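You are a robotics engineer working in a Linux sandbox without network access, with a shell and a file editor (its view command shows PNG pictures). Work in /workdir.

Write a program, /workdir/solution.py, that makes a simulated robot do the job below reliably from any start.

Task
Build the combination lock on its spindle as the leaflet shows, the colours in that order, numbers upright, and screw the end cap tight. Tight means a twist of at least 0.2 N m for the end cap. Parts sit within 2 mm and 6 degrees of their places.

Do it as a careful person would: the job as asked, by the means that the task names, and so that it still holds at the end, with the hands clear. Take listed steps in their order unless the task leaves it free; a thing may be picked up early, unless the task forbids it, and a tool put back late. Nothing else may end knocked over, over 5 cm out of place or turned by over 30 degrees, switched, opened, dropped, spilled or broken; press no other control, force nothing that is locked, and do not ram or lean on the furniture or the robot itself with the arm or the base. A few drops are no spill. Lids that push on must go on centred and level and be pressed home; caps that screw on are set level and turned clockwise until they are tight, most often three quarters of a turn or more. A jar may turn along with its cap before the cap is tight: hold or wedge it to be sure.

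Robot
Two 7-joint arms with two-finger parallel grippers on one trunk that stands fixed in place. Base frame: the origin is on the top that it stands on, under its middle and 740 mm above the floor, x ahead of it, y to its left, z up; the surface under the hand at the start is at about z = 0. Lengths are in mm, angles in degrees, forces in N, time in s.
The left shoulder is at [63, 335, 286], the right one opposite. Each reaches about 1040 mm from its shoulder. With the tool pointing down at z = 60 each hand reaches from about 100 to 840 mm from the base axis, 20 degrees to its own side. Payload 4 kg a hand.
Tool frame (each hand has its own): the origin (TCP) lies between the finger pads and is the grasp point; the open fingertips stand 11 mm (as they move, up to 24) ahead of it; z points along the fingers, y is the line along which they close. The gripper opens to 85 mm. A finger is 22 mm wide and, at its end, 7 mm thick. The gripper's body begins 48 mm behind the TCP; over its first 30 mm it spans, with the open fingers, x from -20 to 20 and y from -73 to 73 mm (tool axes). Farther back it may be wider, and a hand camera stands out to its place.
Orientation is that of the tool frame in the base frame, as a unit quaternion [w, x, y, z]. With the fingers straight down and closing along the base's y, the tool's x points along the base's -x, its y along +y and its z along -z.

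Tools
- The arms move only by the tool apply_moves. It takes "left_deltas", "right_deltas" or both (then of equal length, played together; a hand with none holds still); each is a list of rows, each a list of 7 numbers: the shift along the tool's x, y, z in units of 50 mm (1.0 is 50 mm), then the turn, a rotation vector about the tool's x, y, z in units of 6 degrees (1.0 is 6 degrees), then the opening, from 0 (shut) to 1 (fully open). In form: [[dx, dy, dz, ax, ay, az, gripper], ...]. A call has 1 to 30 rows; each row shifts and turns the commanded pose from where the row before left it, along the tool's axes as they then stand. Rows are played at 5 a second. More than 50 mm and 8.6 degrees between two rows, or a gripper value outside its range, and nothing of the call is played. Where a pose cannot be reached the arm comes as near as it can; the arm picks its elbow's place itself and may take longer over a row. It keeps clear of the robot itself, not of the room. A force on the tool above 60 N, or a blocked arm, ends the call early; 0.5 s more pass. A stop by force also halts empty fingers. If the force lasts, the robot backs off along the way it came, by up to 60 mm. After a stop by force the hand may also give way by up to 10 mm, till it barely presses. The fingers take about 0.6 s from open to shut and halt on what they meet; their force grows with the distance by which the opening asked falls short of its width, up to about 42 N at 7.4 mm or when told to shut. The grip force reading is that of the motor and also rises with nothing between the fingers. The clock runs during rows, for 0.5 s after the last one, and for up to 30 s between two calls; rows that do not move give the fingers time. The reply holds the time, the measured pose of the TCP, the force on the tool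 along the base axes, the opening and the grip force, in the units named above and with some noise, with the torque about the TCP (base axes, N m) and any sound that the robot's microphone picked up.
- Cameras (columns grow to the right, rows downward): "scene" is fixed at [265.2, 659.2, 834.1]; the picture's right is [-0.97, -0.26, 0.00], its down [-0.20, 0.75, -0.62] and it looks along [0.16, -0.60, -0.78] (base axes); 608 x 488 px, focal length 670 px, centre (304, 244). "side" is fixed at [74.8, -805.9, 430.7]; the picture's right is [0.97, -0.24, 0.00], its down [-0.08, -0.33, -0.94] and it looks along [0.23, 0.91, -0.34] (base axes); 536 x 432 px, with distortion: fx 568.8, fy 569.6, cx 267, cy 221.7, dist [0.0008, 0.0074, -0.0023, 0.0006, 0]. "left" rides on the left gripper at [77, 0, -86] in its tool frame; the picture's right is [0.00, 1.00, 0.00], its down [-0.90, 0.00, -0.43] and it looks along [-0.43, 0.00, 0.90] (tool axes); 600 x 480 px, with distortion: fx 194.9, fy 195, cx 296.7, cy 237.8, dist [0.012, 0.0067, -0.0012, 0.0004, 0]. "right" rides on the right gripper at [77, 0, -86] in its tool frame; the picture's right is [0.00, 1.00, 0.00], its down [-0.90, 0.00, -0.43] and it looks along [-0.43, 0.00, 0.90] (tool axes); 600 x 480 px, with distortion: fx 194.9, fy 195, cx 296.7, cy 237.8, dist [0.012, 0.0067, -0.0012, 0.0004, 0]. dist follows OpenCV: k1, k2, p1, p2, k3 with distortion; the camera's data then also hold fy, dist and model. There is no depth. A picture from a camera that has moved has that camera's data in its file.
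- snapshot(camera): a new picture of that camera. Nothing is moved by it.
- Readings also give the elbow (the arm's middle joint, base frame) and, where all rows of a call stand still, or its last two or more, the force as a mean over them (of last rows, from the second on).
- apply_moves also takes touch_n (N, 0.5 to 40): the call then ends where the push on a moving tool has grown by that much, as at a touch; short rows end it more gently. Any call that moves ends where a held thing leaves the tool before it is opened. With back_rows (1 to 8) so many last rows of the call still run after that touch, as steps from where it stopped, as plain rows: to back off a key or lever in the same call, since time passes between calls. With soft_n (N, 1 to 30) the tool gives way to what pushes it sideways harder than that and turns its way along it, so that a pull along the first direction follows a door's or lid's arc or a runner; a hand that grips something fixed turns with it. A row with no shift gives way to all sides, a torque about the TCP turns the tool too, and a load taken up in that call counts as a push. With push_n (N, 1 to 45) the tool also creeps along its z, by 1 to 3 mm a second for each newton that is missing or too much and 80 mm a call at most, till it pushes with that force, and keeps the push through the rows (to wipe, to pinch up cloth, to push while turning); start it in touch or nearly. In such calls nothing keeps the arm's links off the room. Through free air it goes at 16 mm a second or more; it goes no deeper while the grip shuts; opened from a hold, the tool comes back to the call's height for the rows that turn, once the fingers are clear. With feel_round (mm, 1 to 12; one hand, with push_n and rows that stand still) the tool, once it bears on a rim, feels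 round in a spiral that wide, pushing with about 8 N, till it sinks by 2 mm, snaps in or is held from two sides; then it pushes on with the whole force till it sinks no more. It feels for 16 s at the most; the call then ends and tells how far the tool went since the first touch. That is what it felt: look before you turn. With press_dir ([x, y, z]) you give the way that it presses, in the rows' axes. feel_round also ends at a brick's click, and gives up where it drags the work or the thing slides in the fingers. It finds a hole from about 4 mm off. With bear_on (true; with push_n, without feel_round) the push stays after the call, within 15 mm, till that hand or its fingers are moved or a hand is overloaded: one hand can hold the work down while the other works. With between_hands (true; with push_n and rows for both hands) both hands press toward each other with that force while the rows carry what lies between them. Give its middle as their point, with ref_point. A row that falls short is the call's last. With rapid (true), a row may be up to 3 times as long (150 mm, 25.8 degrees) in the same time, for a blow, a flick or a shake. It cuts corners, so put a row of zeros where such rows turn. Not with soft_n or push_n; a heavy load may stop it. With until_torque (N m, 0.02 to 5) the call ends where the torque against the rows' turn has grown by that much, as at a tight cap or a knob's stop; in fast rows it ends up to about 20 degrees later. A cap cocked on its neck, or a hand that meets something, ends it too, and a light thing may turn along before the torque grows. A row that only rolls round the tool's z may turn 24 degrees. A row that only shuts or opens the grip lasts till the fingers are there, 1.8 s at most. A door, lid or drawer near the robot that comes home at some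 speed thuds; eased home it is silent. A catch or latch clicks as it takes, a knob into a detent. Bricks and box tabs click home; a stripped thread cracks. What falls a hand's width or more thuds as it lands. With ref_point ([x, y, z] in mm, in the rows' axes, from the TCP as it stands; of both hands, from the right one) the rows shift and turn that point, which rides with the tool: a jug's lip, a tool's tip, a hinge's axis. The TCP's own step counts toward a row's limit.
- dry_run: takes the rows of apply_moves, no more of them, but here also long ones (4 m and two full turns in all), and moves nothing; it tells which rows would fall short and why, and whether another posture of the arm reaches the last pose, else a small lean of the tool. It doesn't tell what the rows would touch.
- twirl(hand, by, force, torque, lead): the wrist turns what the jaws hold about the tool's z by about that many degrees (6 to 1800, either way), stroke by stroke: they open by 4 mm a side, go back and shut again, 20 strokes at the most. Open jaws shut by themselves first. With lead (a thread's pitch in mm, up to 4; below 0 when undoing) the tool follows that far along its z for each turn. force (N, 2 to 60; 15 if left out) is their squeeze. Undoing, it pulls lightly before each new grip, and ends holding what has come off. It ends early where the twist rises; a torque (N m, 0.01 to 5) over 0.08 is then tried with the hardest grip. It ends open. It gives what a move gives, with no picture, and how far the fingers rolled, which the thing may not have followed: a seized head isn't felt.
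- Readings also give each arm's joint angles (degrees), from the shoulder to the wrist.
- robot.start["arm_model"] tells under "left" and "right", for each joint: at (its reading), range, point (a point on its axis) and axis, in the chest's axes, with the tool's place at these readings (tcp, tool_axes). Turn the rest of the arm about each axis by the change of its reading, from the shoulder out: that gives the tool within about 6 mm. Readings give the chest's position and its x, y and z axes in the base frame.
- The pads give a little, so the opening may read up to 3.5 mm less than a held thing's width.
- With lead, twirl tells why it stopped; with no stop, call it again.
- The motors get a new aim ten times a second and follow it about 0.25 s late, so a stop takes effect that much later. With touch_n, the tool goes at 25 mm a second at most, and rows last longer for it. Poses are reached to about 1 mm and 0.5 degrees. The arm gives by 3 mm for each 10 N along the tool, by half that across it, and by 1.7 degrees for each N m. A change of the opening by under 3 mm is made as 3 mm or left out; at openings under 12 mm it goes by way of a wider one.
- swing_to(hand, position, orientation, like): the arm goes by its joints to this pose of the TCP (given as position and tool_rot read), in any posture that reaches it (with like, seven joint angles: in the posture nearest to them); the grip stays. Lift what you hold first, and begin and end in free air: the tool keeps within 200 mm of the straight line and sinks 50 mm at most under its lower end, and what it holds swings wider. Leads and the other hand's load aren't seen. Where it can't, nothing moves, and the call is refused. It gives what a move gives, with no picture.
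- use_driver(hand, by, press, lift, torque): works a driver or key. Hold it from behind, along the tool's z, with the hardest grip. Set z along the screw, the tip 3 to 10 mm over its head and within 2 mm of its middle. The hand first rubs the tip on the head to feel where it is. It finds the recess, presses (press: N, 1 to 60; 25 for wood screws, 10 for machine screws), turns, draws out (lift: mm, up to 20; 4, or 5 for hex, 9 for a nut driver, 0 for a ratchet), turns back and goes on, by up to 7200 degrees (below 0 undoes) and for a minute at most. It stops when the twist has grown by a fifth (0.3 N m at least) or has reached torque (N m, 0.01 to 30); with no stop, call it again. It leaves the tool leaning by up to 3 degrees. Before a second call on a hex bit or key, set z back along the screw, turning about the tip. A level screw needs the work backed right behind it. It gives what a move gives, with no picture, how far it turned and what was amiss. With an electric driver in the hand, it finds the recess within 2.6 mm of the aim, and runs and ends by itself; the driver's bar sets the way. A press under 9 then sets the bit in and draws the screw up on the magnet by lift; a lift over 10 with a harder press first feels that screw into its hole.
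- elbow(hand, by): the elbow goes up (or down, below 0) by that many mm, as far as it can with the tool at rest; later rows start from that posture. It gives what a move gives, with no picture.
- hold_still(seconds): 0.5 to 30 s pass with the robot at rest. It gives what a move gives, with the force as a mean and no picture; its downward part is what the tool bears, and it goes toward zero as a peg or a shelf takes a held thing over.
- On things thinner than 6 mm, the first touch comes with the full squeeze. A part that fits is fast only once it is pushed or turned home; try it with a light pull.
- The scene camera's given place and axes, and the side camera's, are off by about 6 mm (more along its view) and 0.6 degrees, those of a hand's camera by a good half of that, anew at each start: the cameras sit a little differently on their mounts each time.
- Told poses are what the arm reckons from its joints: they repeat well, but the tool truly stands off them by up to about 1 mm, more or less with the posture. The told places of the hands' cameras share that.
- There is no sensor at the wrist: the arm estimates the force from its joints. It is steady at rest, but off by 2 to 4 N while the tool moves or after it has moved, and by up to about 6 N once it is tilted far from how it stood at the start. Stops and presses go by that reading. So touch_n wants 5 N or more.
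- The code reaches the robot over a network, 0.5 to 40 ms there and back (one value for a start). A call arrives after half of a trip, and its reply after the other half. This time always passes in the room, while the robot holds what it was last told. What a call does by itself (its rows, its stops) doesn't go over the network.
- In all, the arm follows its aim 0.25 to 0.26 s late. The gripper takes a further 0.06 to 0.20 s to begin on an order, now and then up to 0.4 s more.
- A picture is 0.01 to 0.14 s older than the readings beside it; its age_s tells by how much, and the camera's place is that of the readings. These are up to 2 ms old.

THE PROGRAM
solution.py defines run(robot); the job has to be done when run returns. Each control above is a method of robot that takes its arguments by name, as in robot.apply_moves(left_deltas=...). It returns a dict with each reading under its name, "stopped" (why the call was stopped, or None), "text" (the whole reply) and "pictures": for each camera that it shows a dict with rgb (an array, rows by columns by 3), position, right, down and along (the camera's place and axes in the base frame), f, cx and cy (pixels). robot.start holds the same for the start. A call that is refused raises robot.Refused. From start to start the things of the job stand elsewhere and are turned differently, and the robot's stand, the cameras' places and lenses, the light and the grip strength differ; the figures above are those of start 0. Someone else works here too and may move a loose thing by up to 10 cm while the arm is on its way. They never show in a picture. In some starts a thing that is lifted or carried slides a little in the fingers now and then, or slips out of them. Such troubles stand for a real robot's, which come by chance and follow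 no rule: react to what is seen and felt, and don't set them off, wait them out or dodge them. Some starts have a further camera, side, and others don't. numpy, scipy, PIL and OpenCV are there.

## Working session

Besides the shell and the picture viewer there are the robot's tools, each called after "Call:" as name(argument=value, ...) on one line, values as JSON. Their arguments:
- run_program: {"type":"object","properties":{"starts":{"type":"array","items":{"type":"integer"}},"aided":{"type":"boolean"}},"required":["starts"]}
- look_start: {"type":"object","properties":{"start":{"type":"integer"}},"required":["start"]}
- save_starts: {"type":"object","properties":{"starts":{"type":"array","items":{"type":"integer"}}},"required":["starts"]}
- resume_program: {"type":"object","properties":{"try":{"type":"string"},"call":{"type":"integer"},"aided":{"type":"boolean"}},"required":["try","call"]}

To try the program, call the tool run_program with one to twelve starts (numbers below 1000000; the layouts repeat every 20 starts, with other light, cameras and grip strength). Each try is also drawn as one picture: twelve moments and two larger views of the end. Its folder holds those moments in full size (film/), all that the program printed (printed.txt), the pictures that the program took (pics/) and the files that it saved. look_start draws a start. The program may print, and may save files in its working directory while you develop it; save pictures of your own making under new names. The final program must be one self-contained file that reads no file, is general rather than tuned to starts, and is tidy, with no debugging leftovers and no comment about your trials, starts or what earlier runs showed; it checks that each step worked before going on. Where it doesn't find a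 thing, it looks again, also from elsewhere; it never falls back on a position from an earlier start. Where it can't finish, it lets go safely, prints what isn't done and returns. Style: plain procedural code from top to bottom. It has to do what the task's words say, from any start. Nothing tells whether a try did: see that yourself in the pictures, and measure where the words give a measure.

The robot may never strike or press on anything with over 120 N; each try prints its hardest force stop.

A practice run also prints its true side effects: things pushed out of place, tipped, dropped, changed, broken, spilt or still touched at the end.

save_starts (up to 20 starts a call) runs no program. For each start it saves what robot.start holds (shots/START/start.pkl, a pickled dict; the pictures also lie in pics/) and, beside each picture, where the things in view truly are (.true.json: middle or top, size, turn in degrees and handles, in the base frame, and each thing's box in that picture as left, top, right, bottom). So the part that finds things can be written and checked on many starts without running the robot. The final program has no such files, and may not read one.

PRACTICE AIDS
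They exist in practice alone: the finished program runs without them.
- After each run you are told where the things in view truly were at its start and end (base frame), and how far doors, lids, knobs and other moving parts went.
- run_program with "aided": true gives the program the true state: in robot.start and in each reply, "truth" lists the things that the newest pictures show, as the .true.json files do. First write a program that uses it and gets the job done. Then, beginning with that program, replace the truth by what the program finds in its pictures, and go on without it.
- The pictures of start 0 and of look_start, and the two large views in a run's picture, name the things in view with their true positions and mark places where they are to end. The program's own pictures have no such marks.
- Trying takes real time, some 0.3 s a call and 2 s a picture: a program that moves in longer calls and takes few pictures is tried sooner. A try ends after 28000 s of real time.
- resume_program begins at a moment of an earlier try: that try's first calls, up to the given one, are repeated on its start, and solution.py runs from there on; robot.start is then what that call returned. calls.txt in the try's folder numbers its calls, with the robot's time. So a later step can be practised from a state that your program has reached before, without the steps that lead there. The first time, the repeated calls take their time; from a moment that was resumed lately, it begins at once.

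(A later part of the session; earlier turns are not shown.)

```bash
cd /workdir && rm -rf src_034 && cp -r src src_034 && cp solution.py final_034.py && sed -n 40,520p solution.py
```

```text
...+++..  ........  ..++++++  ...+++..  .....++.  ...++...  ...++...  ..++....  ..++++..  ..++++..
"""
BOARD_TOP = 9.0
SPACER_STAND = 8.0
SEAT_Z, SHOULDER_Z, TIP_Z = 43.0, 126.0, 138.5
SHAFT_RADIUS, TIP_RADIUS, CROWN_RADIUS = 6.5, 5.15, 15.3
# The lock's body, its nest and its shackle: corners from the spindle along the board's axes, and top.
LOCK_BOXES = (((-23, -35), (23, 35), SEAT_Z), ((-32, -30), (32, 30), 19.0), ((-14, -63), (14, 44), 29.0))
LEAFLET_GAP, LEAFLET_LEAN = 42.0, 35.0
# Near views: the tool's leans, where the thing may lie in the tool's axes, and the slant wanted of the line of sight.
VIEW_STYLES = {"above": ((-40, -25, 5, 20, 33, 50), [(x, y, 58) for x in (12, 80) for y in (-30, 30)], 24.0),
               "stack": ((5, 20, 33, 50), [(12, y, 58) for y in (-115, 115)], 40.0),
               "wall": ((-25, -10, 5), [(45, y, 32) for y in (-120, 120)], 60.0)}
WORK_LEAN = 33.0
HOOK_OPENING = 22.0
SET_DOWN_LEANS = (-32.0, 50.0)
THREAD_PITCH, TIGHT_TORQUE = 1.5, 0.32
PARK_Z = 350.0


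class Unfinished(Exception):
    """The job cannot be carried on."""


# ---------------------------------------------------------------- geometry

def unit(v):
    return v / (np.linalg.norm(v, axis=-1, keepdims=True) + 1e-12)


def rotation(vector_deg):
    return Rotation.from_rotvec(vector_deg, degrees=True).as_matrix()


def turn_between(axes_a, axes_b):
    """Rotation vector in degrees, in the axes of a, that takes a to b."""
    return Rotation.from_matrix(axes_a.T @ axes_b).as_rotvec(degrees=True)


def angle_between(a, b):
    return np.degrees(np.arccos(np.clip(unit(a) @ unit(b), -1, 1)))


def apart(a, b):
    """Level distance between points."""
    return np.linalg.norm(np.asarray(a)[..., :2] - np.asarray(b)[..., :2], axis=-1)


def level_way(heading):
    return np.array([np.cos(np.radians(heading)), np.sin(np.radians(heading)), 0.0])


def around(radius, count=6):
    return [radius * level_way(360.0 * i / count) for i in range(count)]


def tool_axes(heading, lean):
    """Tool axes with the camera towards `heading` and the fingers leaning that way."""
    out = level_way(heading)
    s, c = np.sin(np.radians(lean)), np.cos(np.radians(lean))
    return np.column_stack([c * out + s * UP, np.cross(out, UP), s * out - c * UP])


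def upright_frame(axis):
    """The least turn that takes the vertical to this axis."""
    return rotation(unit(np.cross(UP, axis) + [1e-9, 0, 0]) * angle_between(UP, axis))


def heading_of(axes):
    return np.degrees(np.arctan2(axes[0, 1], -axes[1, 1]))


def wrap(degrees):
    return (degrees + 180.0) % 360.0 - 180.0


def kind_of(name):
    return "ring" if name in HUES else name


def title(name):
    return f"{name} ring" if name in HUES else name


def fingertip(opening):
    """How far the fingertips stand ahead of the TCP at this opening."""
    return np.interp(opening, [0, 22, 37, 50, 68, 85], [24.0, 24.2, 23.0, 21.0, 16.8, 11.0])


# ---------------------------------------------------------------- room for the hand

def hand_boxes(opening):
    """Boxes round the fingertips, fingers, gripper, camera and wrist: x, y and z spans in the tool frame."""
    gap, tip, half = opening / 2, fingertip(opening), max(opening / 2 + 32, 45)
    return np.array([[(-11, 11), (gap, gap + 8), (tip - 18, tip)], [(-11, 11), (-gap - 8, -gap), (tip - 18, tip)],
                     [(-14, 14), (gap, gap + 22), (tip - 45, tip - 18)],
                     [(-14, 14), (-gap - 22, -gap), (tip - 45, tip - 18)],
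                     [(-20, 20), (-half, half), (-80, -40)], [(-56, 97), (-25, 25), (-124, -86)],
                     [(-36, 36), (-38, 38), (-170, -80)], [(35, 78), (-50, 50), (-170, -130)],
                     [(-48, 48), (-48, 48), (-330, -170)]])


def hand_points(opening):
    """Points that fill the hand's boxes, closest together at the fingertips."""
    points = []
    for box, spacing in zip(hand_boxes(opening), (6, 6, 14, 14, 21, 26, 30, 34, 34)):
        counts = np.ceil(np.diff(box)[:, 0] / spacing).astype(int) + 1
        points += itertools.product(*(np.linspace(*span, count) for span, count in zip(box, counts)))
    return np.array(points)


def on_board(job, points):
    """Signed distance from the board's edge, positive inside."""
    board = job["board"]
    local = (np.asarray(points)[..., :2] - board["middle"]) @ board["axes"]
    return np.min(board["half"] - np.abs(local), axis=-1)


def ground(job, points, margin=0.0):
    return np.where(on_board(job, points) > -margin, BOARD_TOP, 0.0)


def top_of(part):
    outer, _, height = SHAPES[part["kind"]]
    upright = abs(part["axis"][2])
    return part["centre"][2] + upright * height / 2 + np.sqrt(max(0.0, 1 - upright ** 2)) * outer


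def terrain(job, points, without=None):
    """Height that the hand has to stay above at each point, with a margin round the things.

    The leaflet leans behind the board, and other things may stand beyond the board's ends. For taking
    a part, `without` leaves that part out, and the spindle too, which room_to_spindle() judges more finely."""
    if "board" not in job:
        return np.zeros(points.shape[:-1])
    board = job["board"]
    local = (points[..., :2] - board["middle"]) @ board["axes"]
    behind, beyond = local[..., 0] - board["half"][0], np.abs(local[..., 1]) - board["half"][1]
    height = np.maximum(np.minimum(1.7 * (behind - 28), 290), np.minimum(2.5 * (beyond - 48), 90))
    if without is not None:
        height = np.where(apart(points, without["centre"]) < 45, 0.0, height)
    height = np.maximum(height, ground(job, points, 2.0))
    for part in job["parts"]:
        if part is not without:
            near = apart(points, part["centre"]) < SHAPES[part["kind"]][0] + 4
            height = np.maximum(height, near * top_of(part))
    for column in (np.zeros(2), *(arm["shoulder"] for arm in job["arm"].values())):
        height = np.where(apart(points, column) < 61, 420.0, height)
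    if "tip" in job:
        local = (points - job["tip"])[..., :2] @ board["axes"]
        for low, high, top in LOCK_BOXES:
            height = np.maximum(height, top * np.all((local > low) & (local < high), axis=-1))
        if without is None:
            height = np.maximum(height, (apart(points, job["tip"]) < 34) * (TIP_Z + 9))
    return height


def clearance(job, position, axes, points, without=None):
    points = position + points @ axes.T
    return np.min(points[:, 2] - terrain(job, points, without))


def room_to_spindle(job, position, axes, opening):
    """Distance from the hand to the spindle and the parts on it."""
    levels = np.arange(SEAT_Z, TIP_Z + 4, 5.0)
    points = ((np.append(job["tip"][:2], 0.0) + levels[:, None] * UP - position) @ axes)[:, None]
    boxes = hand_boxes(opening)
    distances = np.linalg.norm(np.maximum(np.maximum(boxes[..., 0] - points, points - boxes[..., 1]), 0), axis=-1)
    return np.min(distances.min(axis=1) - np.where(levels < job["stack top"], SHAPES["ring"][0], SHAFT_RADIUS))


# ---------------------------------------------------------------- arms

def other(hand):
    return HANDS[hand == "left"]


def measured(job, hand):
    w, x, y, z = job["reading"][hand + "_tool_rot"]
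    return np.array(job["reading"][hand + "_position"], float), Rotation.from_quat([x, y, z, w]).as_matrix()


def describe_arm(start, hand):
    model = start["arm_model"][hand]
    points = np.array(model["point"], float) + start["chest position"]
    tcp = np.array(model["tcp"], float) + start["chest position"]
    return {"shoulder": np.append(points[0, :2], points[1, 2]),
            "upper": np.linalg.norm(points[3] - points[1]),
            "fore": np.linalg.norm(points[5] - points[3]),
            "hand": np.linalg.norm(tcp - points[5])}


def posture(arm, position, axes):
    """Bearing, shoulder stoop, elbow bend, forearm twist, wrist flex and roll, with the elbow up."""
    reach = position - arm["hand"] * axes[:, 2] - arm["shoulder"]
    cosine = (reach @ reach - arm["upper"] ** 2 - arm["fore"] ** 2) / (2 * arm["upper"] * arm["fore"])
    bend = np.arccos(np.clip(cosine, -1, 1))
    dip = np.degrees(np.arctan2(arm["upper"] * np.sin(bend), arm["fore"] + arm["upper"] * np.cos(bend)))
    side = unit(np.cross(UP, reach))
    forearm = rotation(side * dip) @ unit(reach)
    return (np.degrees(np.arctan2(reach[1], reach[0])), angle_between(reach, UP) + dip - np.degrees(bend),
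            np.degrees(bend), angle_between(side, np.cross(forearm, axes[:, 2])),
            angle_between(forearm, axes[:, 2]), np.degrees(np.arctan2(forearm @ axes[:, 1], forearm @ axes[:, 0])))


def leeway(job, hand, position, axes):
    """Degrees left before a joint nears its end, the arm a singular posture or the hand a column."""
    _, stoop, bend, twist, flex, roll = posture(job["arm"][hand], position, axes)
    wrist = position - job["arm"][hand]["hand"] * axes[:, 2]
    column = apart(wrist, job["arm"][other(hand)]["shoulder"]) - 190
    return min(stoop, 143 - bend, bend - 20, 110 - twist, flex - 12, 113 - flex, 163 - abs(roll), column / 3)


def rows_through(pose, waypoints, grip, step, turn):
    position, axes = pose
    rows = []
    for goal, goal_axes in waypoints:
        spin = turn_between(axes, goal_axes)
        count = int(max(1, np.ceil(np.linalg.norm(goal - position) / step), np.ceil(np.linalg.norm(spin) / turn)))
        for i in range(count):
            way = (axes @ rotation(spin * i / count)).T @ (goal - position) / count
            rows.append([*map(float, way / 50), *map(float, spin / count / 6), grip])
        position, axes = goal, goal_axes
    return rows


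def follow(job, hand, waypoints, step=35.0, **options):
    """Move through the waypoints. Returns whether the hand got to the last one."""
    rows = rows_through(measured(job, hand), waypoints, job["grip"][hand], step, 8.0)
    for first in range(0, len(rows), 30):
        job["reading"] = job["robot"].apply_moves(**{hand + "_deltas": rows[first:first + 30]}, **options)
        if job["reading"]["stopped"]:
            return False
    position, axes = measured(job, hand)
    return (np.linalg.norm(position - waypoints[-1][0]) < 5
            and np.linalg.norm(turn_between(axes, waypoints[-1][1])) < 2.5)


def shift(job, hand, offset, **options):
    position, axes = measured(job, hand)
    return follow(job, hand, [(position + offset, axes)], **options)


def settle(job, hand, position, axes, within=0.3):
    """Take out what is left between the pose that is read and the one that is wanted."""
    for _ in range(3):
        here, here_axes = measured(job, hand)
        if np.linalg.norm(here - position) < within and np.linalg.norm(turn_between(here_axes, axes)) < within:
            break
        follow(job, hand, [(position, axes)], step=10.0)


def set_opening(job, hand, opening):
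    job["grip"][hand] = float(np.clip(opening / FULL_OPENING, 0, 1))
    job["reading"] = job["robot"].apply_moves(**{hand + "_deltas": [[0, 0, 0, 0, 0, 0, job["grip"][hand]]]})
    return job["reading"][hand + "_opening"]


def arc(job, hand, start, end, ease):
    """Poses from start to end that roll the wrist the way round that stays within its range.

    With `ease` the middle of the way is taken more upright and farther from the shoulder."""
    shoulder = job["arm"][hand]["shoulder"]
    middles = [np.degrees(np.arctan2(*(position - shoulder)[1::-1])) for position, _ in (start, end)]
    middles[0] -= SIDE[hand] * job["reading"][hand + "_joint angles"][6] / 2
    headings = [middle + wrap(heading_of(axes) - middle) for middle, (_, axes) in zip(middles, (start, end))]
    leans = [turn_between(tool_axes(heading, 0), axes) for heading, (_, axes) in zip(headings, (start, end))]
    count = int(np.ceil(max(np.linalg.norm(end[0] - start[0]) / 33, abs(headings[1] - headings[0]) / 7,
                            np.linalg.norm(leans[1] - leans[0]) / 7, 1)))
    poses = []
    for t in np.arange(1, count + 1) / count:
        bulge = ease * np.sin(np.pi * t)
        lean = ((1 - t) * leans[0] + t * leans[1]) * (1 - bulge)
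        position = (1 - t) * start[0] + t * end[0]
        position += bulge * unit((position - shoulder) * [1, 1, 0]) * max(0.0, 300 - apart(position, shoulder))
        poses.append((position, tool_axes((1 - t) * headings[0] + t * headings[1], 0) @ rotation(lean)))
    return poses


def routes_to(job, hand, position, axes, ease):
    """Two ways that rise as far as needed, cross over and come down on the pose: one level and one sloping."""
    here, here_axes = measured(job, hand)
    start, end = (here * [1, 1, 0], here_axes), (position * [1, 1, 0], axes)
    crossing = [start] + arc(job, hand, start, end, ease)
    points = hand_points(job["reading"][hand + "_opening"])
    clear = max(22.0 - clearance(job, *pose, points) for pose in crossing)
    first, last = max(here[2], clear), max(position[2], clear)
    return [[(pose[0] + UP * level, pose[1]) for pose, level in zip(crossing, levels)] + [(position, axes)]
            for levels in ([max(first, last)] * len(crossing), np.linspace(first, last, len(crossing)))]


def raise_elbow(job, hand):
    """Bring the elbow back up if it has drifted aside, unless the upper arm stands nearly upright."""
    if abs(job["reading"][hand + "_joint angles"][2]) > 20 and posture(job["arm"][hand], *measured(job, hand))[1] > 6:
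        job["reading"] = job["robot"].elbow(hand=hand, by=300)


def falls_short(job, hand, waypoints):
    rows = rows_through(measured(job, hand), waypoints, job["grip"][hand], 900.0, 90.0)
    return any("fall short" in key for key in job["robot"].dry_run(**{hand + "_deltas": rows}))


def travel(job, hand, position, axes):
    """Take the hand to a pose over whatever stands in the way. Returns whether it got there."""
    routes = [route for ease in (0.0, 0.5, 1.0) for route in routes_to(job, hand, position, axes, ease)]
    route = min(routes, key=lambda poses: sum(max(0.0, 12 - leeway(job, hand, *pose)) ** 2 for pose in poses)
                + poses[0][0][2])
    for first in range(0, len(route), 9):
        leg = route[first:first + 9]
        if falls_short(job, hand, leg) or not follow(job, hand, leg):
            return False
        raise_elbow(job, hand)
    return True


def swing(job, hand, position, axes):
    """Rise high, straighten the tool and go by the joints to above a pose, in the posture with the elbow up."""
    here, here_axes = measured(job, hand)
    if here[2] < PARK_Z - 30:
        upright = tool_axes(heading_of(here_axes), 0)
        follow(job, hand, [(here + UP * 30, here_axes), (np.append(here[:2], PARK_Z), upright)])
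    if measured(job, hand)[0][2] < PARK_Z - 60:
        return False
    position = np.append(position[:2], max(position[2], PARK_Z))
    bearing, stoop, bend, _, flex, roll = posture(job["arm"][hand], position, axes)
    like = [-SIDE[hand] * bearing, stoop, 0.0, bend, 0.0, flex, -SIDE[hand] * roll]
    x, y, z, w = Rotation.from_matrix(axes).as_quat()
    try:
        job["reading"] = job["robot"].swing_to(hand=hand, position=position.tolist(), like=[*map(float, like)],
                                               orientation=[*map(float, (w, x, y, z))])
    except job["robot"].Refused:
        return False
    return not job["reading"]["stopped"]


def go(job, hand, position, axes):
    """Travel to a pose; where the arm's posture bars the way, change it first. A stop ends the attempt."""
    job["reading"] = dict(job["reading"], stopped=None)
    return travel(job, hand, position, axes) or (
        not job["reading"]["stopped"] and swing(job, hand, position, tool_axes(heading_of(axes), 0))
        and travel(job, hand, position, axes))


def park(job, hand):
    """Put the hand out of the other one's way, high up on its own side, with the wrist clear of the fixed cameras."""
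    cameras = [picture["position"] for name, picture in job["robot"].start["pictures"].items() if name not in HANDS]
    places, axes = np.array([[x, 560.0 * SIDE[hand], PARK_Z] for x in (430.0, 250.0)]), tool_axes(0, 0)
    gaps = np.linalg.norm(places[:, None] + UP * job["arm"][hand]["hand"] - cameras, axis=-1).min(axis=1)
    position = places[np.argmax(np.minimum(gaps, 160))]
    if apart(measured(job, hand)[0], position) > 10:
        if abs(job["reading"][hand + "_joint angles"][2]) < 45 or not swing(job, hand, position, axes):
            go(job, hand, position, axes)


def begin(robot):
    job = {"robot": robot, "reading": robot.start, "parts": [], "refuted": [], "failed": [], "sweeps": 0, "grey": {},
           "mount": {hand: np.zeros(6) for hand in HANDS}, "mount score": {}, "stack top": SEAT_Z, "top kind": None,
           "first views": [], "first parts": []}
    job["arm"] = {hand: describe_arm(robot.start, hand) for hand in HANDS}
    job["grip"] = {hand: float(min(1.0, robot.start[hand + "_opening"] / FULL_OPENING)) for hand in HANDS}
    return job


# ---------------------------------------------------------------- pictures

def project(view, points):
    """Pixels of points in the base frame, and their depth along the view."""
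    x, y, depth = np.moveaxis((points - view["position"]) @ view["frame"], -1, 0)
    x, y = x / np.maximum(depth, 1.0), y / np.maximum(depth, 1.0)
    k1, k2, p1, p2, k3 = view["dist"]
    r2 = np.minimum(x * x + y * y, 9.0)
    bulge = 1 + r2 * (k1 + r2 * (k2 + r2 * k3))
    column = view["f"] * (x * bulge + 2 * p1 * x * y + p2 * (r2 + 2 * x * x)) + view["cx"]
    row = view["fy"] * (y * bulge + 2 * p2 * x * y + p1 * (r2 + 2 * y * y)) + view["cy"]
    return column, row, depth


def sample(view, layer, points):
    """What one of the view's layers shows at these points."""
    column, row, _ = project(view, points)
    flat = [np.float32(a).reshape(len(a), -1) for a in (column, row)]
    values = cv2.remap(view[layer], *flat, cv2.INTER_LINEAR, borderMode=cv2.BORDER_REPLICATE)
    return values.reshape(column.shape + view[layer].shape[2:])


def in_sight(view, points):
    """Which points lie in the picture and are not hidden by the camera's own gripper."""
    column, row, depth = project(view, points)
    rows, columns = view["rgb"].shape[:2]
    inside = (depth > 20) & (column > 2) & (column < columns - 3) & (row > 2) & (row < rows - 3)
    position, axes = view["tool"]
    eye = (view["position"] - position) @ axes
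    way = (points - view["position"]) @ axes
    gap, tip = view["opening"] / 2, fingertip(view["opening"])
    for face in (11.0, 0.0, -11.0):
        share = (face - eye[0]) / np.minimum(way[..., 0], -1e-3)
        across, along = np.abs(eye[1] + share * way[..., 1]), eye[2] + share * way[..., 2]
        finger = (along < tip + 2) & (across > gap - 1.5) & (across < gap + 11 + 1.1 * (tip - along))
        inside &= (share > 1) | ~(finger | (along < -38))
    return inside


def make_view(picture, tool, opening, mount):
    """A picture with its camera's place corrected by the measured mount, and its colour layers."""
    frame = np.column_stack([unit(np.array(picture[key], float)) for key in ("right", "down", "along")])
    view = {key: picture[key] for key in ("rgb", "f", "cx", "cy")}
    view.update(fy=picture.get("fy", picture["f"]), dist=picture.get("dist", np.zeros(5)), opening=opening)
    axes = tool[1]
    told = np.array(picture["position"], float)
    view["tool"] = (told - axes @ CAMERA_IN_TOOL, axes)
    view["bias"] = view["tool"][0] - tool[0]
    view["position"] = told + axes @ mount[:3]
    view["frame"] = rotation(axes @ mount[3:]) @ frame
    view["shades"] = shades(np.float32(picture["rgb"]))
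    view["tones"] = np.float32(picture["rgb"] @ np.array([[0.33, 1.0, 0.5], [0.34, -1.0, 0.5], [0.33, 0.0, -1.0]]))
    return view


def shades(rgb):
    """Lightness, redness and yellowness on a log scale, so that gains only shift them."""
    red, green, blue = np.moveaxis(np.log(rgb + 12.0), -1, 0)
    return np.float32(np.stack([(red + green + blue) / 3, red - green, (red + green) / 2 - blue], axis=-1))


# ---------------------------------------------------------------- fitting outlines to edges

def nearest_edges(view, points, normals, reach, stress):
    """Offset in pixels along each normal to the best edge within reach, and that edge's contrast."""
    pixel = np.linalg.norm(points - view["position"], axis=-1) / view["f"]
    offsets = np.arange(-reach - 1.5, reach + 1.6, 0.5)
    steps = pixel[..., None] * normals
    profile = sample(view, "tones", points[..., None, :] + steps[..., None, :] * offsets[:, None])
    light = profile[..., 0].mean(axis=-1, keepdims=True) + 15.0
    contrast = np.linalg.norm((profile[..., 3:, :] - profile[..., :-3, :]) * np.float32(stress), axis=-1) / light
    offsets = (offsets[3:] + offsets[:-3]) / 2
    before, middle, after = contrast[..., :-2], contrast[..., 1:-1], contrast[..., 2:]
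    merit = np.sqrt(middle) * np.exp(-0.7 * (offsets[1:-1] / reach) ** 2) * (middle >= np.maximum(before, after))
    best = np.argmax(merit, axis=-1)[..., None]
    before, middle, after, merit = (np.take_along_axis(a, best, -1)[..., 0] for a in (before, middle, after, merit))
    fraction = np.clip(0.5 * (after - before) / (2 * middle - before - after + 1e-6), -0.5, 0.5)
    return offsets[1:-1][best[..., 0]] + 0.5 * fraction, middle * (merit > 0), pixel


def align(outline, centres, frames, views, reaches, spread, stress=(1.0, 1.0, 1.0), masked=True):
    """Move each of several poses of a model until its outline lies on edges in all the views.

    `outline(centres, frames, eye)` gives points, tangents and which of them show. `spread` is how
    far each pose may stray, in mm and degrees along the base axes. Returns the poses and, for each,
    the share of its outline that edges bear out."""
    centres, frames = np.array(centres, float), np.array(frames, float)
    stiffness = np.diag(1.0 / (np.array(spread) * ([1.0] * 3 + [np.pi / 180] * 3)) ** 2)
    strayed = np.zeros((len(centres), 6))
    for reach in reaches:
        system = np.tile(stiffness, (len(centres), 1, 1))
        pull = -strayed @ stiffness
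        support, count = np.zeros(len(centres)), np.zeros(len(centres))
        for view in views:
            points, tangents, shown = outline(centres, frames, view["position"])
            if masked:
                shown = shown & in_sight(view, points)
            normals = unit(np.cross(tangents, points - view["position"]))
            gap, contrast, pixel = nearest_edges(view, points, normals, reach, stress)
            sure = shown * contrast ** 2 / (contrast ** 2 + 0.07 ** 2)
            weight = sure / (1 + (gap / (0.35 * reach)) ** 2) ** 2
            slope = np.concatenate([normals, np.cross(points - centres[:, None], normals)], -1) / pixel[..., None]
            system += np.einsum("kn,kni,knj->kij", weight, slope, slope)
            pull += np.einsum("kn,kni->ki", weight * gap, slope)
            support += np.sum(sure * np.exp(-(gap / 0.8) ** 2), axis=1)
            count += np.sum(shown, axis=1)
        step = np.linalg.solve(system, pull[..., None])[..., 0]
        strayed += step
        centres += step[:, :3]
        frames = Rotation.from_rotvec(step[:, 3:]).as_matrix() @ frames
    return centres, frames, support / (count + 10.0)


def line_outline(segments, spacing):
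    """Outline of a rigid model that is made of straight edges."""
    points, tangents = [], []
    for start, end in np.array(segments, float):
        count = int(np.ceil(np.linalg.norm(end - start) / spacing))
```

Call:
run_program(starts=[46,47,48,49,50])

```text
start 46: the program ran to its end; ended at 1059 s after 808 calls; force stops 0; side effects: none; picture: runs/034_start46/film.png
truly, at the start (base frame, mm): code hub middle [197.0, 44.0, 6.0], turned 46.0 degrees; blue number ring middle [223.0, -95.0, 15.0], turned -42.0 degrees; spacer ring middle [395.0, 110.0, 19.0], turned -90.0 degrees; code hub middle [300.0, -66.0, 15.0], turned -96.0 degrees; yellow number ring middle [294.0, -255.0, 15.0], turned 1.0 degrees; spacer ring middle [395.0, 42.0, 19.0], turned -90.0 degrees; code hub middle [304.0, 205.0, 6.0], turned -75.0 degrees; red number ring middle [202.0, -226.0, 12.0], turned -177.0 degrees; spacer ring middle [395.0, -26.0, 19.0], turned -90.0 degrees; code hub middle [226.0, -152.0, 15.0], turned -90.0 degrees; green number ring middle [198.0, -379.0, 11.0], turned 2.0 degrees; spacer ring middle [395.0, -94.0, 19.0], turned -90.0 degrees; code hub middle [385.0, 169.0, 15.0], turned -63.0 degrees; orange number ring middle [228.0, -306.0, 15.0], turned 10.0 degrees; reset collar middle [345.0, -347.0, 15.0], turned -71.0 degrees; end cap middle [455.0, -11.0, 19.0], turned 156.0 degrees
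truly, at the end (base frame, mm): code hub middle [285.0, -130.0, 49.0], turned 8.0 degrees; blue number ring middle [284.0, -131.0, 49.0], turned -32.0 degrees; spacer ring middle [285.0, -131.0, 57.0], turned -166.0 degrees; code hub middle [285.0, -130.0, 80.0], turned -172.0 degrees; yellow number ring middle [285.0, -131.0, 64.0], turned 3.0 degrees; spacer ring middle [284.0, -130.0, 88.0], turned -166.0 degrees; code hub middle [285.0, -131.0, 96.0], turned -36.0 degrees; red number ring middle [284.0, -130.0, 80.0], turned -157.0 degrees; spacer ring middle [285.0, -131.0, 104.0], turned -53.0 degrees; code hub middle [285.0, -131.0, 111.0], turned -94.0 degrees; green number ring middle [286.0, -130.0, 96.0], turned 53.0 degrees; spacer ring middle [285.0, -131.0, 73.0], turned -50.0 degrees; code hub middle [285.0, -131.0, 65.0], turned -111.0 degrees; orange number ring middle [285.0, -130.0, 111.0], turned 36.0 degrees; reset collar middle [285.0, -130.0, 123.0], turned -36.0 degrees; end cap middle [284.0, -130.0, 138.0], turned 170.0 degrees

start 47: the program ran to its end; ended at 1266 s after 981 calls; force stops 0; side effects: none; picture: runs/034_start47/film.png
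truly, at the start (base frame, mm): code hub middle [350.0, 101.0, 15.0], turned 124.0 degrees; blue number ring middle [233.0, -348.0, 15.0], turned 114.0 degrees; spacer ring middle [395.0, 110.0, 19.0], turned -90.0 degrees; code hub middle [199.0, 106.0, 11.0], turned 90.0 degrees; yellow number ring middle [212.0, -121.0, 15.0], turned 24.0 degrees; spacer ring middle [395.0, 42.0, 19.0], turned -90.0 degrees; code hub middle [387.0, 194.0, 6.0], turned -131.0 degrees; red number ring middle [232.0, -271.0, 15.0], turned -48.0 degrees; spacer ring middle [395.0, -26.0, 19.0], turned -90.0 degrees; code hub middle [239.0, 39.0, 15.0], turned 103.0 degrees; green number ring middle [379.0, -405.0, 15.0], turned -25.0 degrees; spacer ring middle [395.0, -94.0, 19.0], turned -90.0 degrees; code hub middle [437.0, 97.0, 15.0], turned 100.0 degrees; orange number ring middle [225.0, -408.0, 15.0], turned 1.0 degrees; reset collar middle [368.0, -152.0, 15.0], turned -54.0 degrees; end cap middle [453.0, -242.0, 19.0], turned 108.0 degrees
truly, at the end (base frame, mm): code hub middle [285.0, -130.0, 65.0], turned 79.0 degrees; blue number ring middle [285.0, -129.0, 49.0], turned 121.0 degrees; spacer ring middle [285.0, -131.0, 57.0], turned -131.0 degrees; code hub middle [285.0, -130.0, 96.0], turned -178.0 degrees; yellow number ring middle [286.0, -130.0, 65.0], turned 15.0 degrees; spacer ring middle [285.0, -130.0, 88.0], turned -165.0 degrees; code hub middle [285.0, -130.0, 111.0], turned 66.0 degrees; red number ring middle [286.0, -130.0, 80.0], turned -46.0 degrees; spacer ring middle [286.0, -130.0, 104.0], turned 4.0 degrees; code hub middle [285.0, -130.0, 49.0], turned 109.0 degrees; green number ring middle [286.0, -131.0, 96.0], turned 26.0 degrees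; code hub middle [286.0, -130.0, 80.0], turned 11.0 degrees; orange number ring middle [286.0, -129.0, 111.0], turned 60.0 degrees; reset collar middle [286.0, -130.0, 123.0], turned -32.0 degrees; end cap middle [285.0, -130.0, 138.0], turned 60.0 degrees; folded green t-shirt middle [374.0, -644.0, 29.0], turned -89.0 degrees
The hub slipped out of the fingers.
The spacer slipped out of the fingers.

start 48: the program ran to its end; ended at 1156 s after 887 calls; force stops 0; side effects: none; picture: runs/034_start48/film.png
truly, at the start (base frame, mm): code hub middle [281.0, -105.0, 15.0], turned 17.0 degrees; blue number ring middle [332.0, -374.0, 15.0], turned 124.0 degrees; spacer ring middle [345.0, 110.0, 19.0], turned -90.0 degrees; code hub middle [208.0, -47.0, 15.0], turned -58.0 degrees; yellow number ring middle [150.0, -159.0, 12.0], turned -71.0 degrees; spacer ring middle [345.0, 42.0, 19.0], turned -90.0 degrees; code hub middle [152.0, -54.0, 11.0], turned 168.0 degrees; red number ring middle [226.0, -266.0, 15.0], turned 6.0 degrees; spacer ring middle [345.0, -26.0, 19.0], turned -90.0 degrees; code hub middle [153.0, 75.0, 11.0], turned -50.0 degrees; green number ring middle [188.0, -349.0, 15.0], turned 139.0 degrees; spacer ring middle [345.0, -94.0, 19.0], turned -90.0 degrees; code hub middle [90.0, -204.0, 6.0], turned 144.0 degrees; orange number ring middle [249.0, -324.0, 15.0], turned 93.0 degrees; reset collar middle [337.0, -226.0, 15.0], turned 20.0 degrees; end cap middle [427.0, -145.0, 16.0], turned -123.0 degrees
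truly, at the end (base frame, mm): code hub middle [236.0, -131.0, 65.0], turned -9.0 degrees; blue number ring middle [235.0, -131.0, 49.0], turned 171.0 degrees; spacer ring middle [235.0, -131.0, 104.0], turned -144.0 degrees; code hub middle [235.0, -131.0, 49.0], turned -98.0 degrees; yellow number ring middle [236.0, -132.0, 65.0], turned -78.0 degrees; spacer ring middle [235.0, -131.0, 57.0], turned -159.0 degrees; code hub middle [235.0, -131.0, 96.0], turned -159.0 degrees; red number ring middle [237.0, -131.0, 80.0], turned 7.0 degrees; spacer ring middle [236.0, -131.0, 88.0], turned -60.0 degrees; code hub middle [236.0, -131.0, 111.0], turned -11.0 degrees; green number ring middle [236.0, -131.0, 96.0], turned 167.0 degrees; spacer ring middle [236.0, -131.0, 73.0], turned -75.0 degrees; code hub middle [235.0, -130.0, 80.0], turned 122.0 degrees; orange number ring middle [236.0, -130.0, 111.0], turned 103.0 degrees; reset collar middle [236.0, -130.0, 123.0], turned 49.0 degrees; end cap middle [235.0, -131.0, 138.0], turned -128.0 degrees

start 49: the program ran to its end; ended at 1116 s after 839 calls; force stops 0; side effects: none; picture: runs/034_start49/film.png
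truly, at the start (base frame, mm): code hub middle [186.0, 286.0, 15.0], turned 78.0 degrees; blue number ring middle [169.0, -6.0, 15.0], turned 62.0 degrees; spacer ring middle [345.0, 259.0, 19.0], turned -90.0 degrees; code hub middle [181.0, 100.0, 15.0], turned 103.0 degrees; yellow number ring middle [158.0, -241.0, 15.0], turned 50.0 degrees; spacer ring middle [345.0, 191.0, 19.0], turned -90.0 degrees; code hub middle [282.0, 285.0, 15.0], turned -78.0 degrees; red number ring middle [207.0, -166.0, 15.0], turned 113.0 degrees; spacer ring middle [345.0, 123.0, 19.0], turned -90.0 degrees; code hub middle [393.0, 309.0, 15.0], turned -169.0 degrees; green number ring middle [335.0, -242.0, 15.0], turned -166.0 degrees; spacer ring middle [345.0, 55.0, 19.0], turned -90.0 degrees; code hub middle [343.0, 308.0, 15.0], turned 74.0 degrees; orange number ring middle [272.0, -213.0, 15.0], turned 169.0 degrees; reset collar middle [423.0, 4.0, 13.0], turned 58.0 degrees; end cap middle [429.0, 218.0, 15.0], turned -3.0 degrees
truly, at the end (base frame, mm): code hub middle [236.0, 20.0, 96.0], turned 89.0 degrees; blue number ring middle [236.0, 21.0, 49.0], turned 58.0 degrees; spacer ring middle [235.0, 19.0, 104.0], turned -120.0 degrees; code hub middle [236.0, 21.0, 49.0], turned 79.0 degrees; yellow number ring middle [235.0, 21.0, 65.0], turned 110.0 degrees; spacer ring middle [235.0, 19.0, 88.0], turned -114.0 degrees; code hub middle [236.0, 19.0, 111.0], turned -53.0 degrees; red number ring middle [236.0, 20.0, 80.0], turned 94.0 degrees; spacer ring middle [235.0, 20.0, 72.0], turned -103.0 degrees; code hub middle [235.0, 21.0, 65.0], turned 126.0 degrees; green number ring middle [236.0, 20.0, 96.0], turned -114.0 degrees; spacer ring middle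 [235.0, 20.0, 57.0], turned -108.0 degrees; code hub middle [236.0, 20.0, 80.0], turned 19.0 degrees; orange number ring middle [234.0, 21.0, 111.0], turned 148.0 degrees; reset collar middle [236.0, 20.0, 123.0], turned 71.0 degrees; end cap middle [235.0, 20.0, 138.0], turned -53.0 degrees
The orange ring is not to be had where it was seen; looking again.

start 50: the program ran to its end; ended at 1085 s after 825 calls; force stops 0; side effects: none; picture: runs/034_start50/film.png
truly, at the start (base frame, mm): code hub middle [268.0, 32.0, 15.0], turned 106.0 degrees; blue number ring middle [152.0, -200.0, 12.0], turned -83.0 degrees; spacer ring middle [345.0, 209.0, 19.0], turned -90.0 degrees; code hub middle [225.0, 249.0, 15.0], turned -132.0 degrees; yellow number ring middle [236.0, -273.0, 15.0], turned -108.0 degrees; spacer ring middle [345.0, 141.0, 19.0], turned -90.0 degrees; code hub middle [173.0, 249.0, 15.0], turned 68.0 degrees; red number ring middle [205.0, -146.0, 15.0], turned -90.0 degrees; spacer ring middle [345.0, 73.0, 19.0], turned -90.0 degrees; code hub middle [182.0, 160.0, 15.0], turned 124.0 degrees; green number ring middle [298.0, -321.0, 15.0], turned -163.0 degrees; spacer ring middle [345.0, 5.0, 19.0], turned -90.0 degrees; code hub middle [187.0, -34.0, 15.0], turned -12.0 degrees; orange number ring middle [277.0, -144.0, 15.0], turned 28.0 degrees; reset collar middle [373.0, -254.0, 15.0], turned 31.0 degrees; end cap middle [349.0, -61.0, 19.0], turned 162.0 degrees
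truly, at the end (base frame, mm): code hub middle [235.0, -29.0, 49.0], turned 78.0 degrees; blue number ring middle [235.0, -29.0, 49.0], turned -29.0 degrees; spacer ring middle [235.0, -30.0, 104.0], turned -151.0 degrees; code hub middle [235.0, -30.0, 96.0], turned -130.0 degrees; yellow number ring middle [236.0, -31.0, 65.0], turned -106.0 degrees; spacer ring middle [235.0, -30.0, 88.0], turned -132.0 degrees; code hub middle [235.0, -29.0, 111.0], turned 98.0 degrees; red number ring middle [236.0, -30.0, 80.0], turned -103.0 degrees; spacer ring middle [235.0, -30.0, 57.0], turned -128.0 degrees; code hub middle [235.0, -29.0, 80.0], turned 157.0 degrees; green number ring middle [235.0, -30.0, 96.0], turned -148.0 degrees; spacer ring middle [235.0, -30.0, 72.0], turned -138.0 degrees; code hub middle [236.0, -30.0, 65.0], turned -16.0 degrees; orange number ring middle [237.0, -29.0, 111.0], turned -17.0 degrees; reset collar middle [235.0, -29.0, 123.0], turned 62.0 degrees; end cap middle [235.0, -30.0, 138.0], turned 164.0 degrees
```

View /workdir/runs/034_start47/film.png

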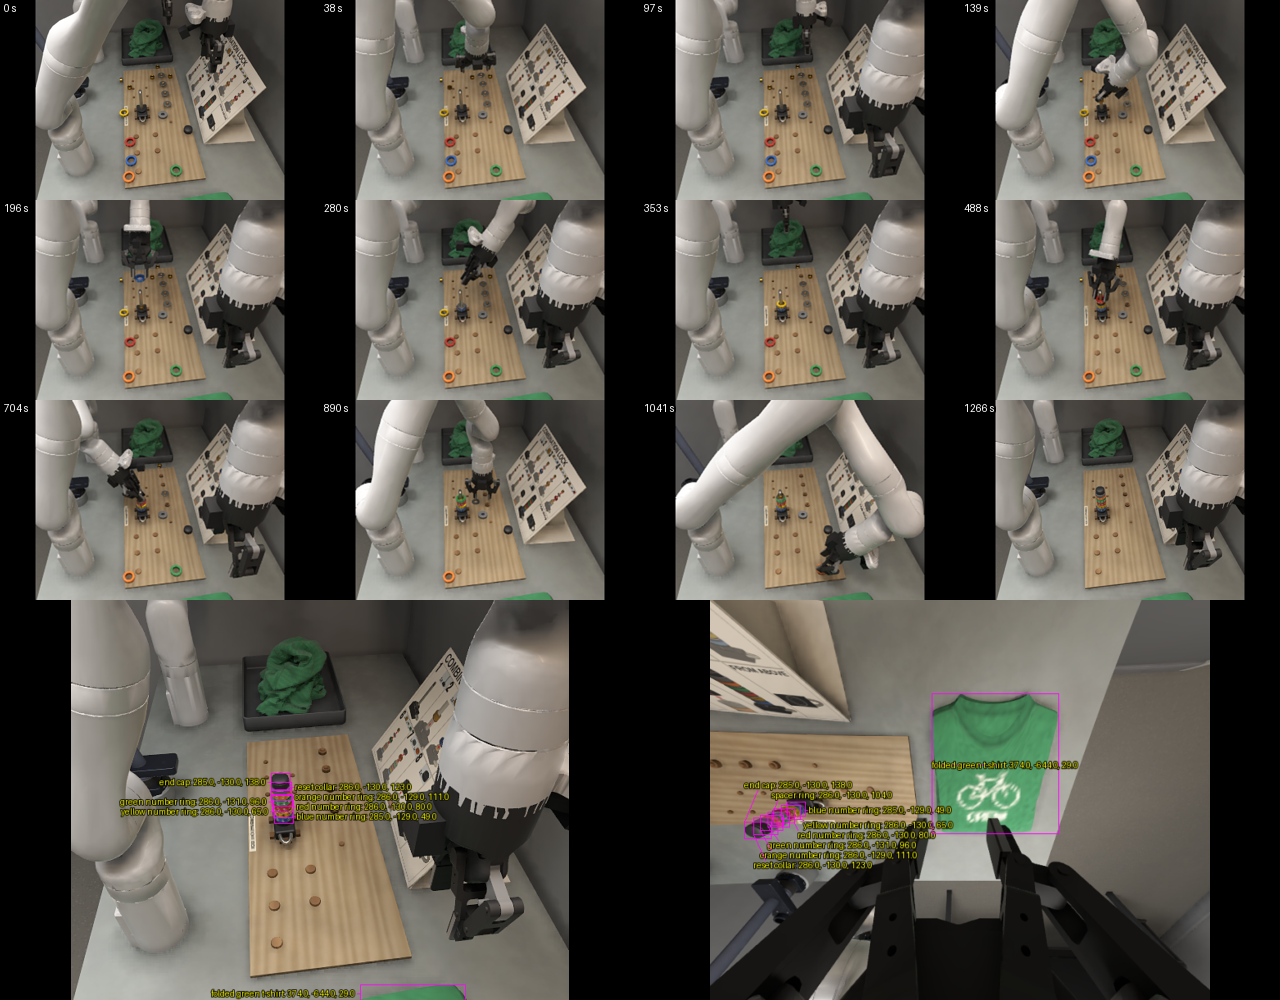

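```bash
cd /workdir && cat chk.py && for s in 46 47 48 49 50; do echo == $s; cat runs/034_start$s/printed.txt; grep -n -i twirl runs/034_start$s/calls.txt | tail -3 | cut -c1-300; done
```

```text
# crops of the spindle from a final run's own pictures: the views after each part was released
import sys,glob,json,cv2,numpy as np
from lib import *
run,x,y=sys.argv[1],float(sys.argv[2]),float(sys.argv[3])
ims=[]
for f in sorted(glob.glob(f'runs/{run}/pics/*.json'),key=lambda f:int(f.split('/')[-1].split('_')[0])):
    d=json.load(open(f)); 
    if 'scene' in f or 'side' in f: continue
    P=np.array(d['position']); F=np.column_stack([d['right'],d['down'],d['along']]); 
    l=(np.array([x,y,95.])-P)@F
    if not(80<abs(l[0])<150 and np.linalg.norm(l)<235 and l[2]>60 and abs(l[1])<60): continue
    v=dict(position=P,frame=F,f=d['f'],fy=d.get('fy',d['f']),cx=d['cx'],cy=d['cy'],dist=d.get('dist',np.zeros(5)))
    u,w,_=project(v,np.array([x,y,95.])); u2,w2,_=project(v,np.array([x,y,140.]))
    ang=np.degrees(np.arctan2(u2-u,-(w2-w)))
    M=cv2.getRotationMatrix2D((float(u),float(w)),ang,1.8); M[:,2]+=np.array([80,110])-[u,w]
    im=cv2.warpAffine(cv2.imread(f[:-5]+'.png'),M,(160,220),flags=cv2.INTER_CUBIC); cv2.putText(im,f.split('/')[-1][:-5],(2,12),0,.4,(0,255,255)); ims.append(im)
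while len(ims)%8: ims.append(ims[0]*0)
cv2.imwrite('v/a.png',np.vstack([np.hstack(ims[i:i+8]) for i in range(0,len(ims),8)])); print(len(ims))
== 46
794:794 1022.2 s twirl
795:795 1046.0 s twirl
== 47
The hub slipped out of the fingers.
The spacer slipped out of the fingers.
963:963 1223.5 s twirl
964:964 1249.6 s twirl
== 48
873:873 1116.8 s twirl
874:874 1142.7 s twirl
== 49
The orange ring is not to be had where it was seen; looking again.
827:827 1066.2 s twirl
828:828 1104.2 s twirl
== 50
812:812 1047.2 s twirl
813:813 1072.9 s twirl
```

```bash
cd /workdir && python3 chk.py 034_start47 285 -130
```

```text
24
```

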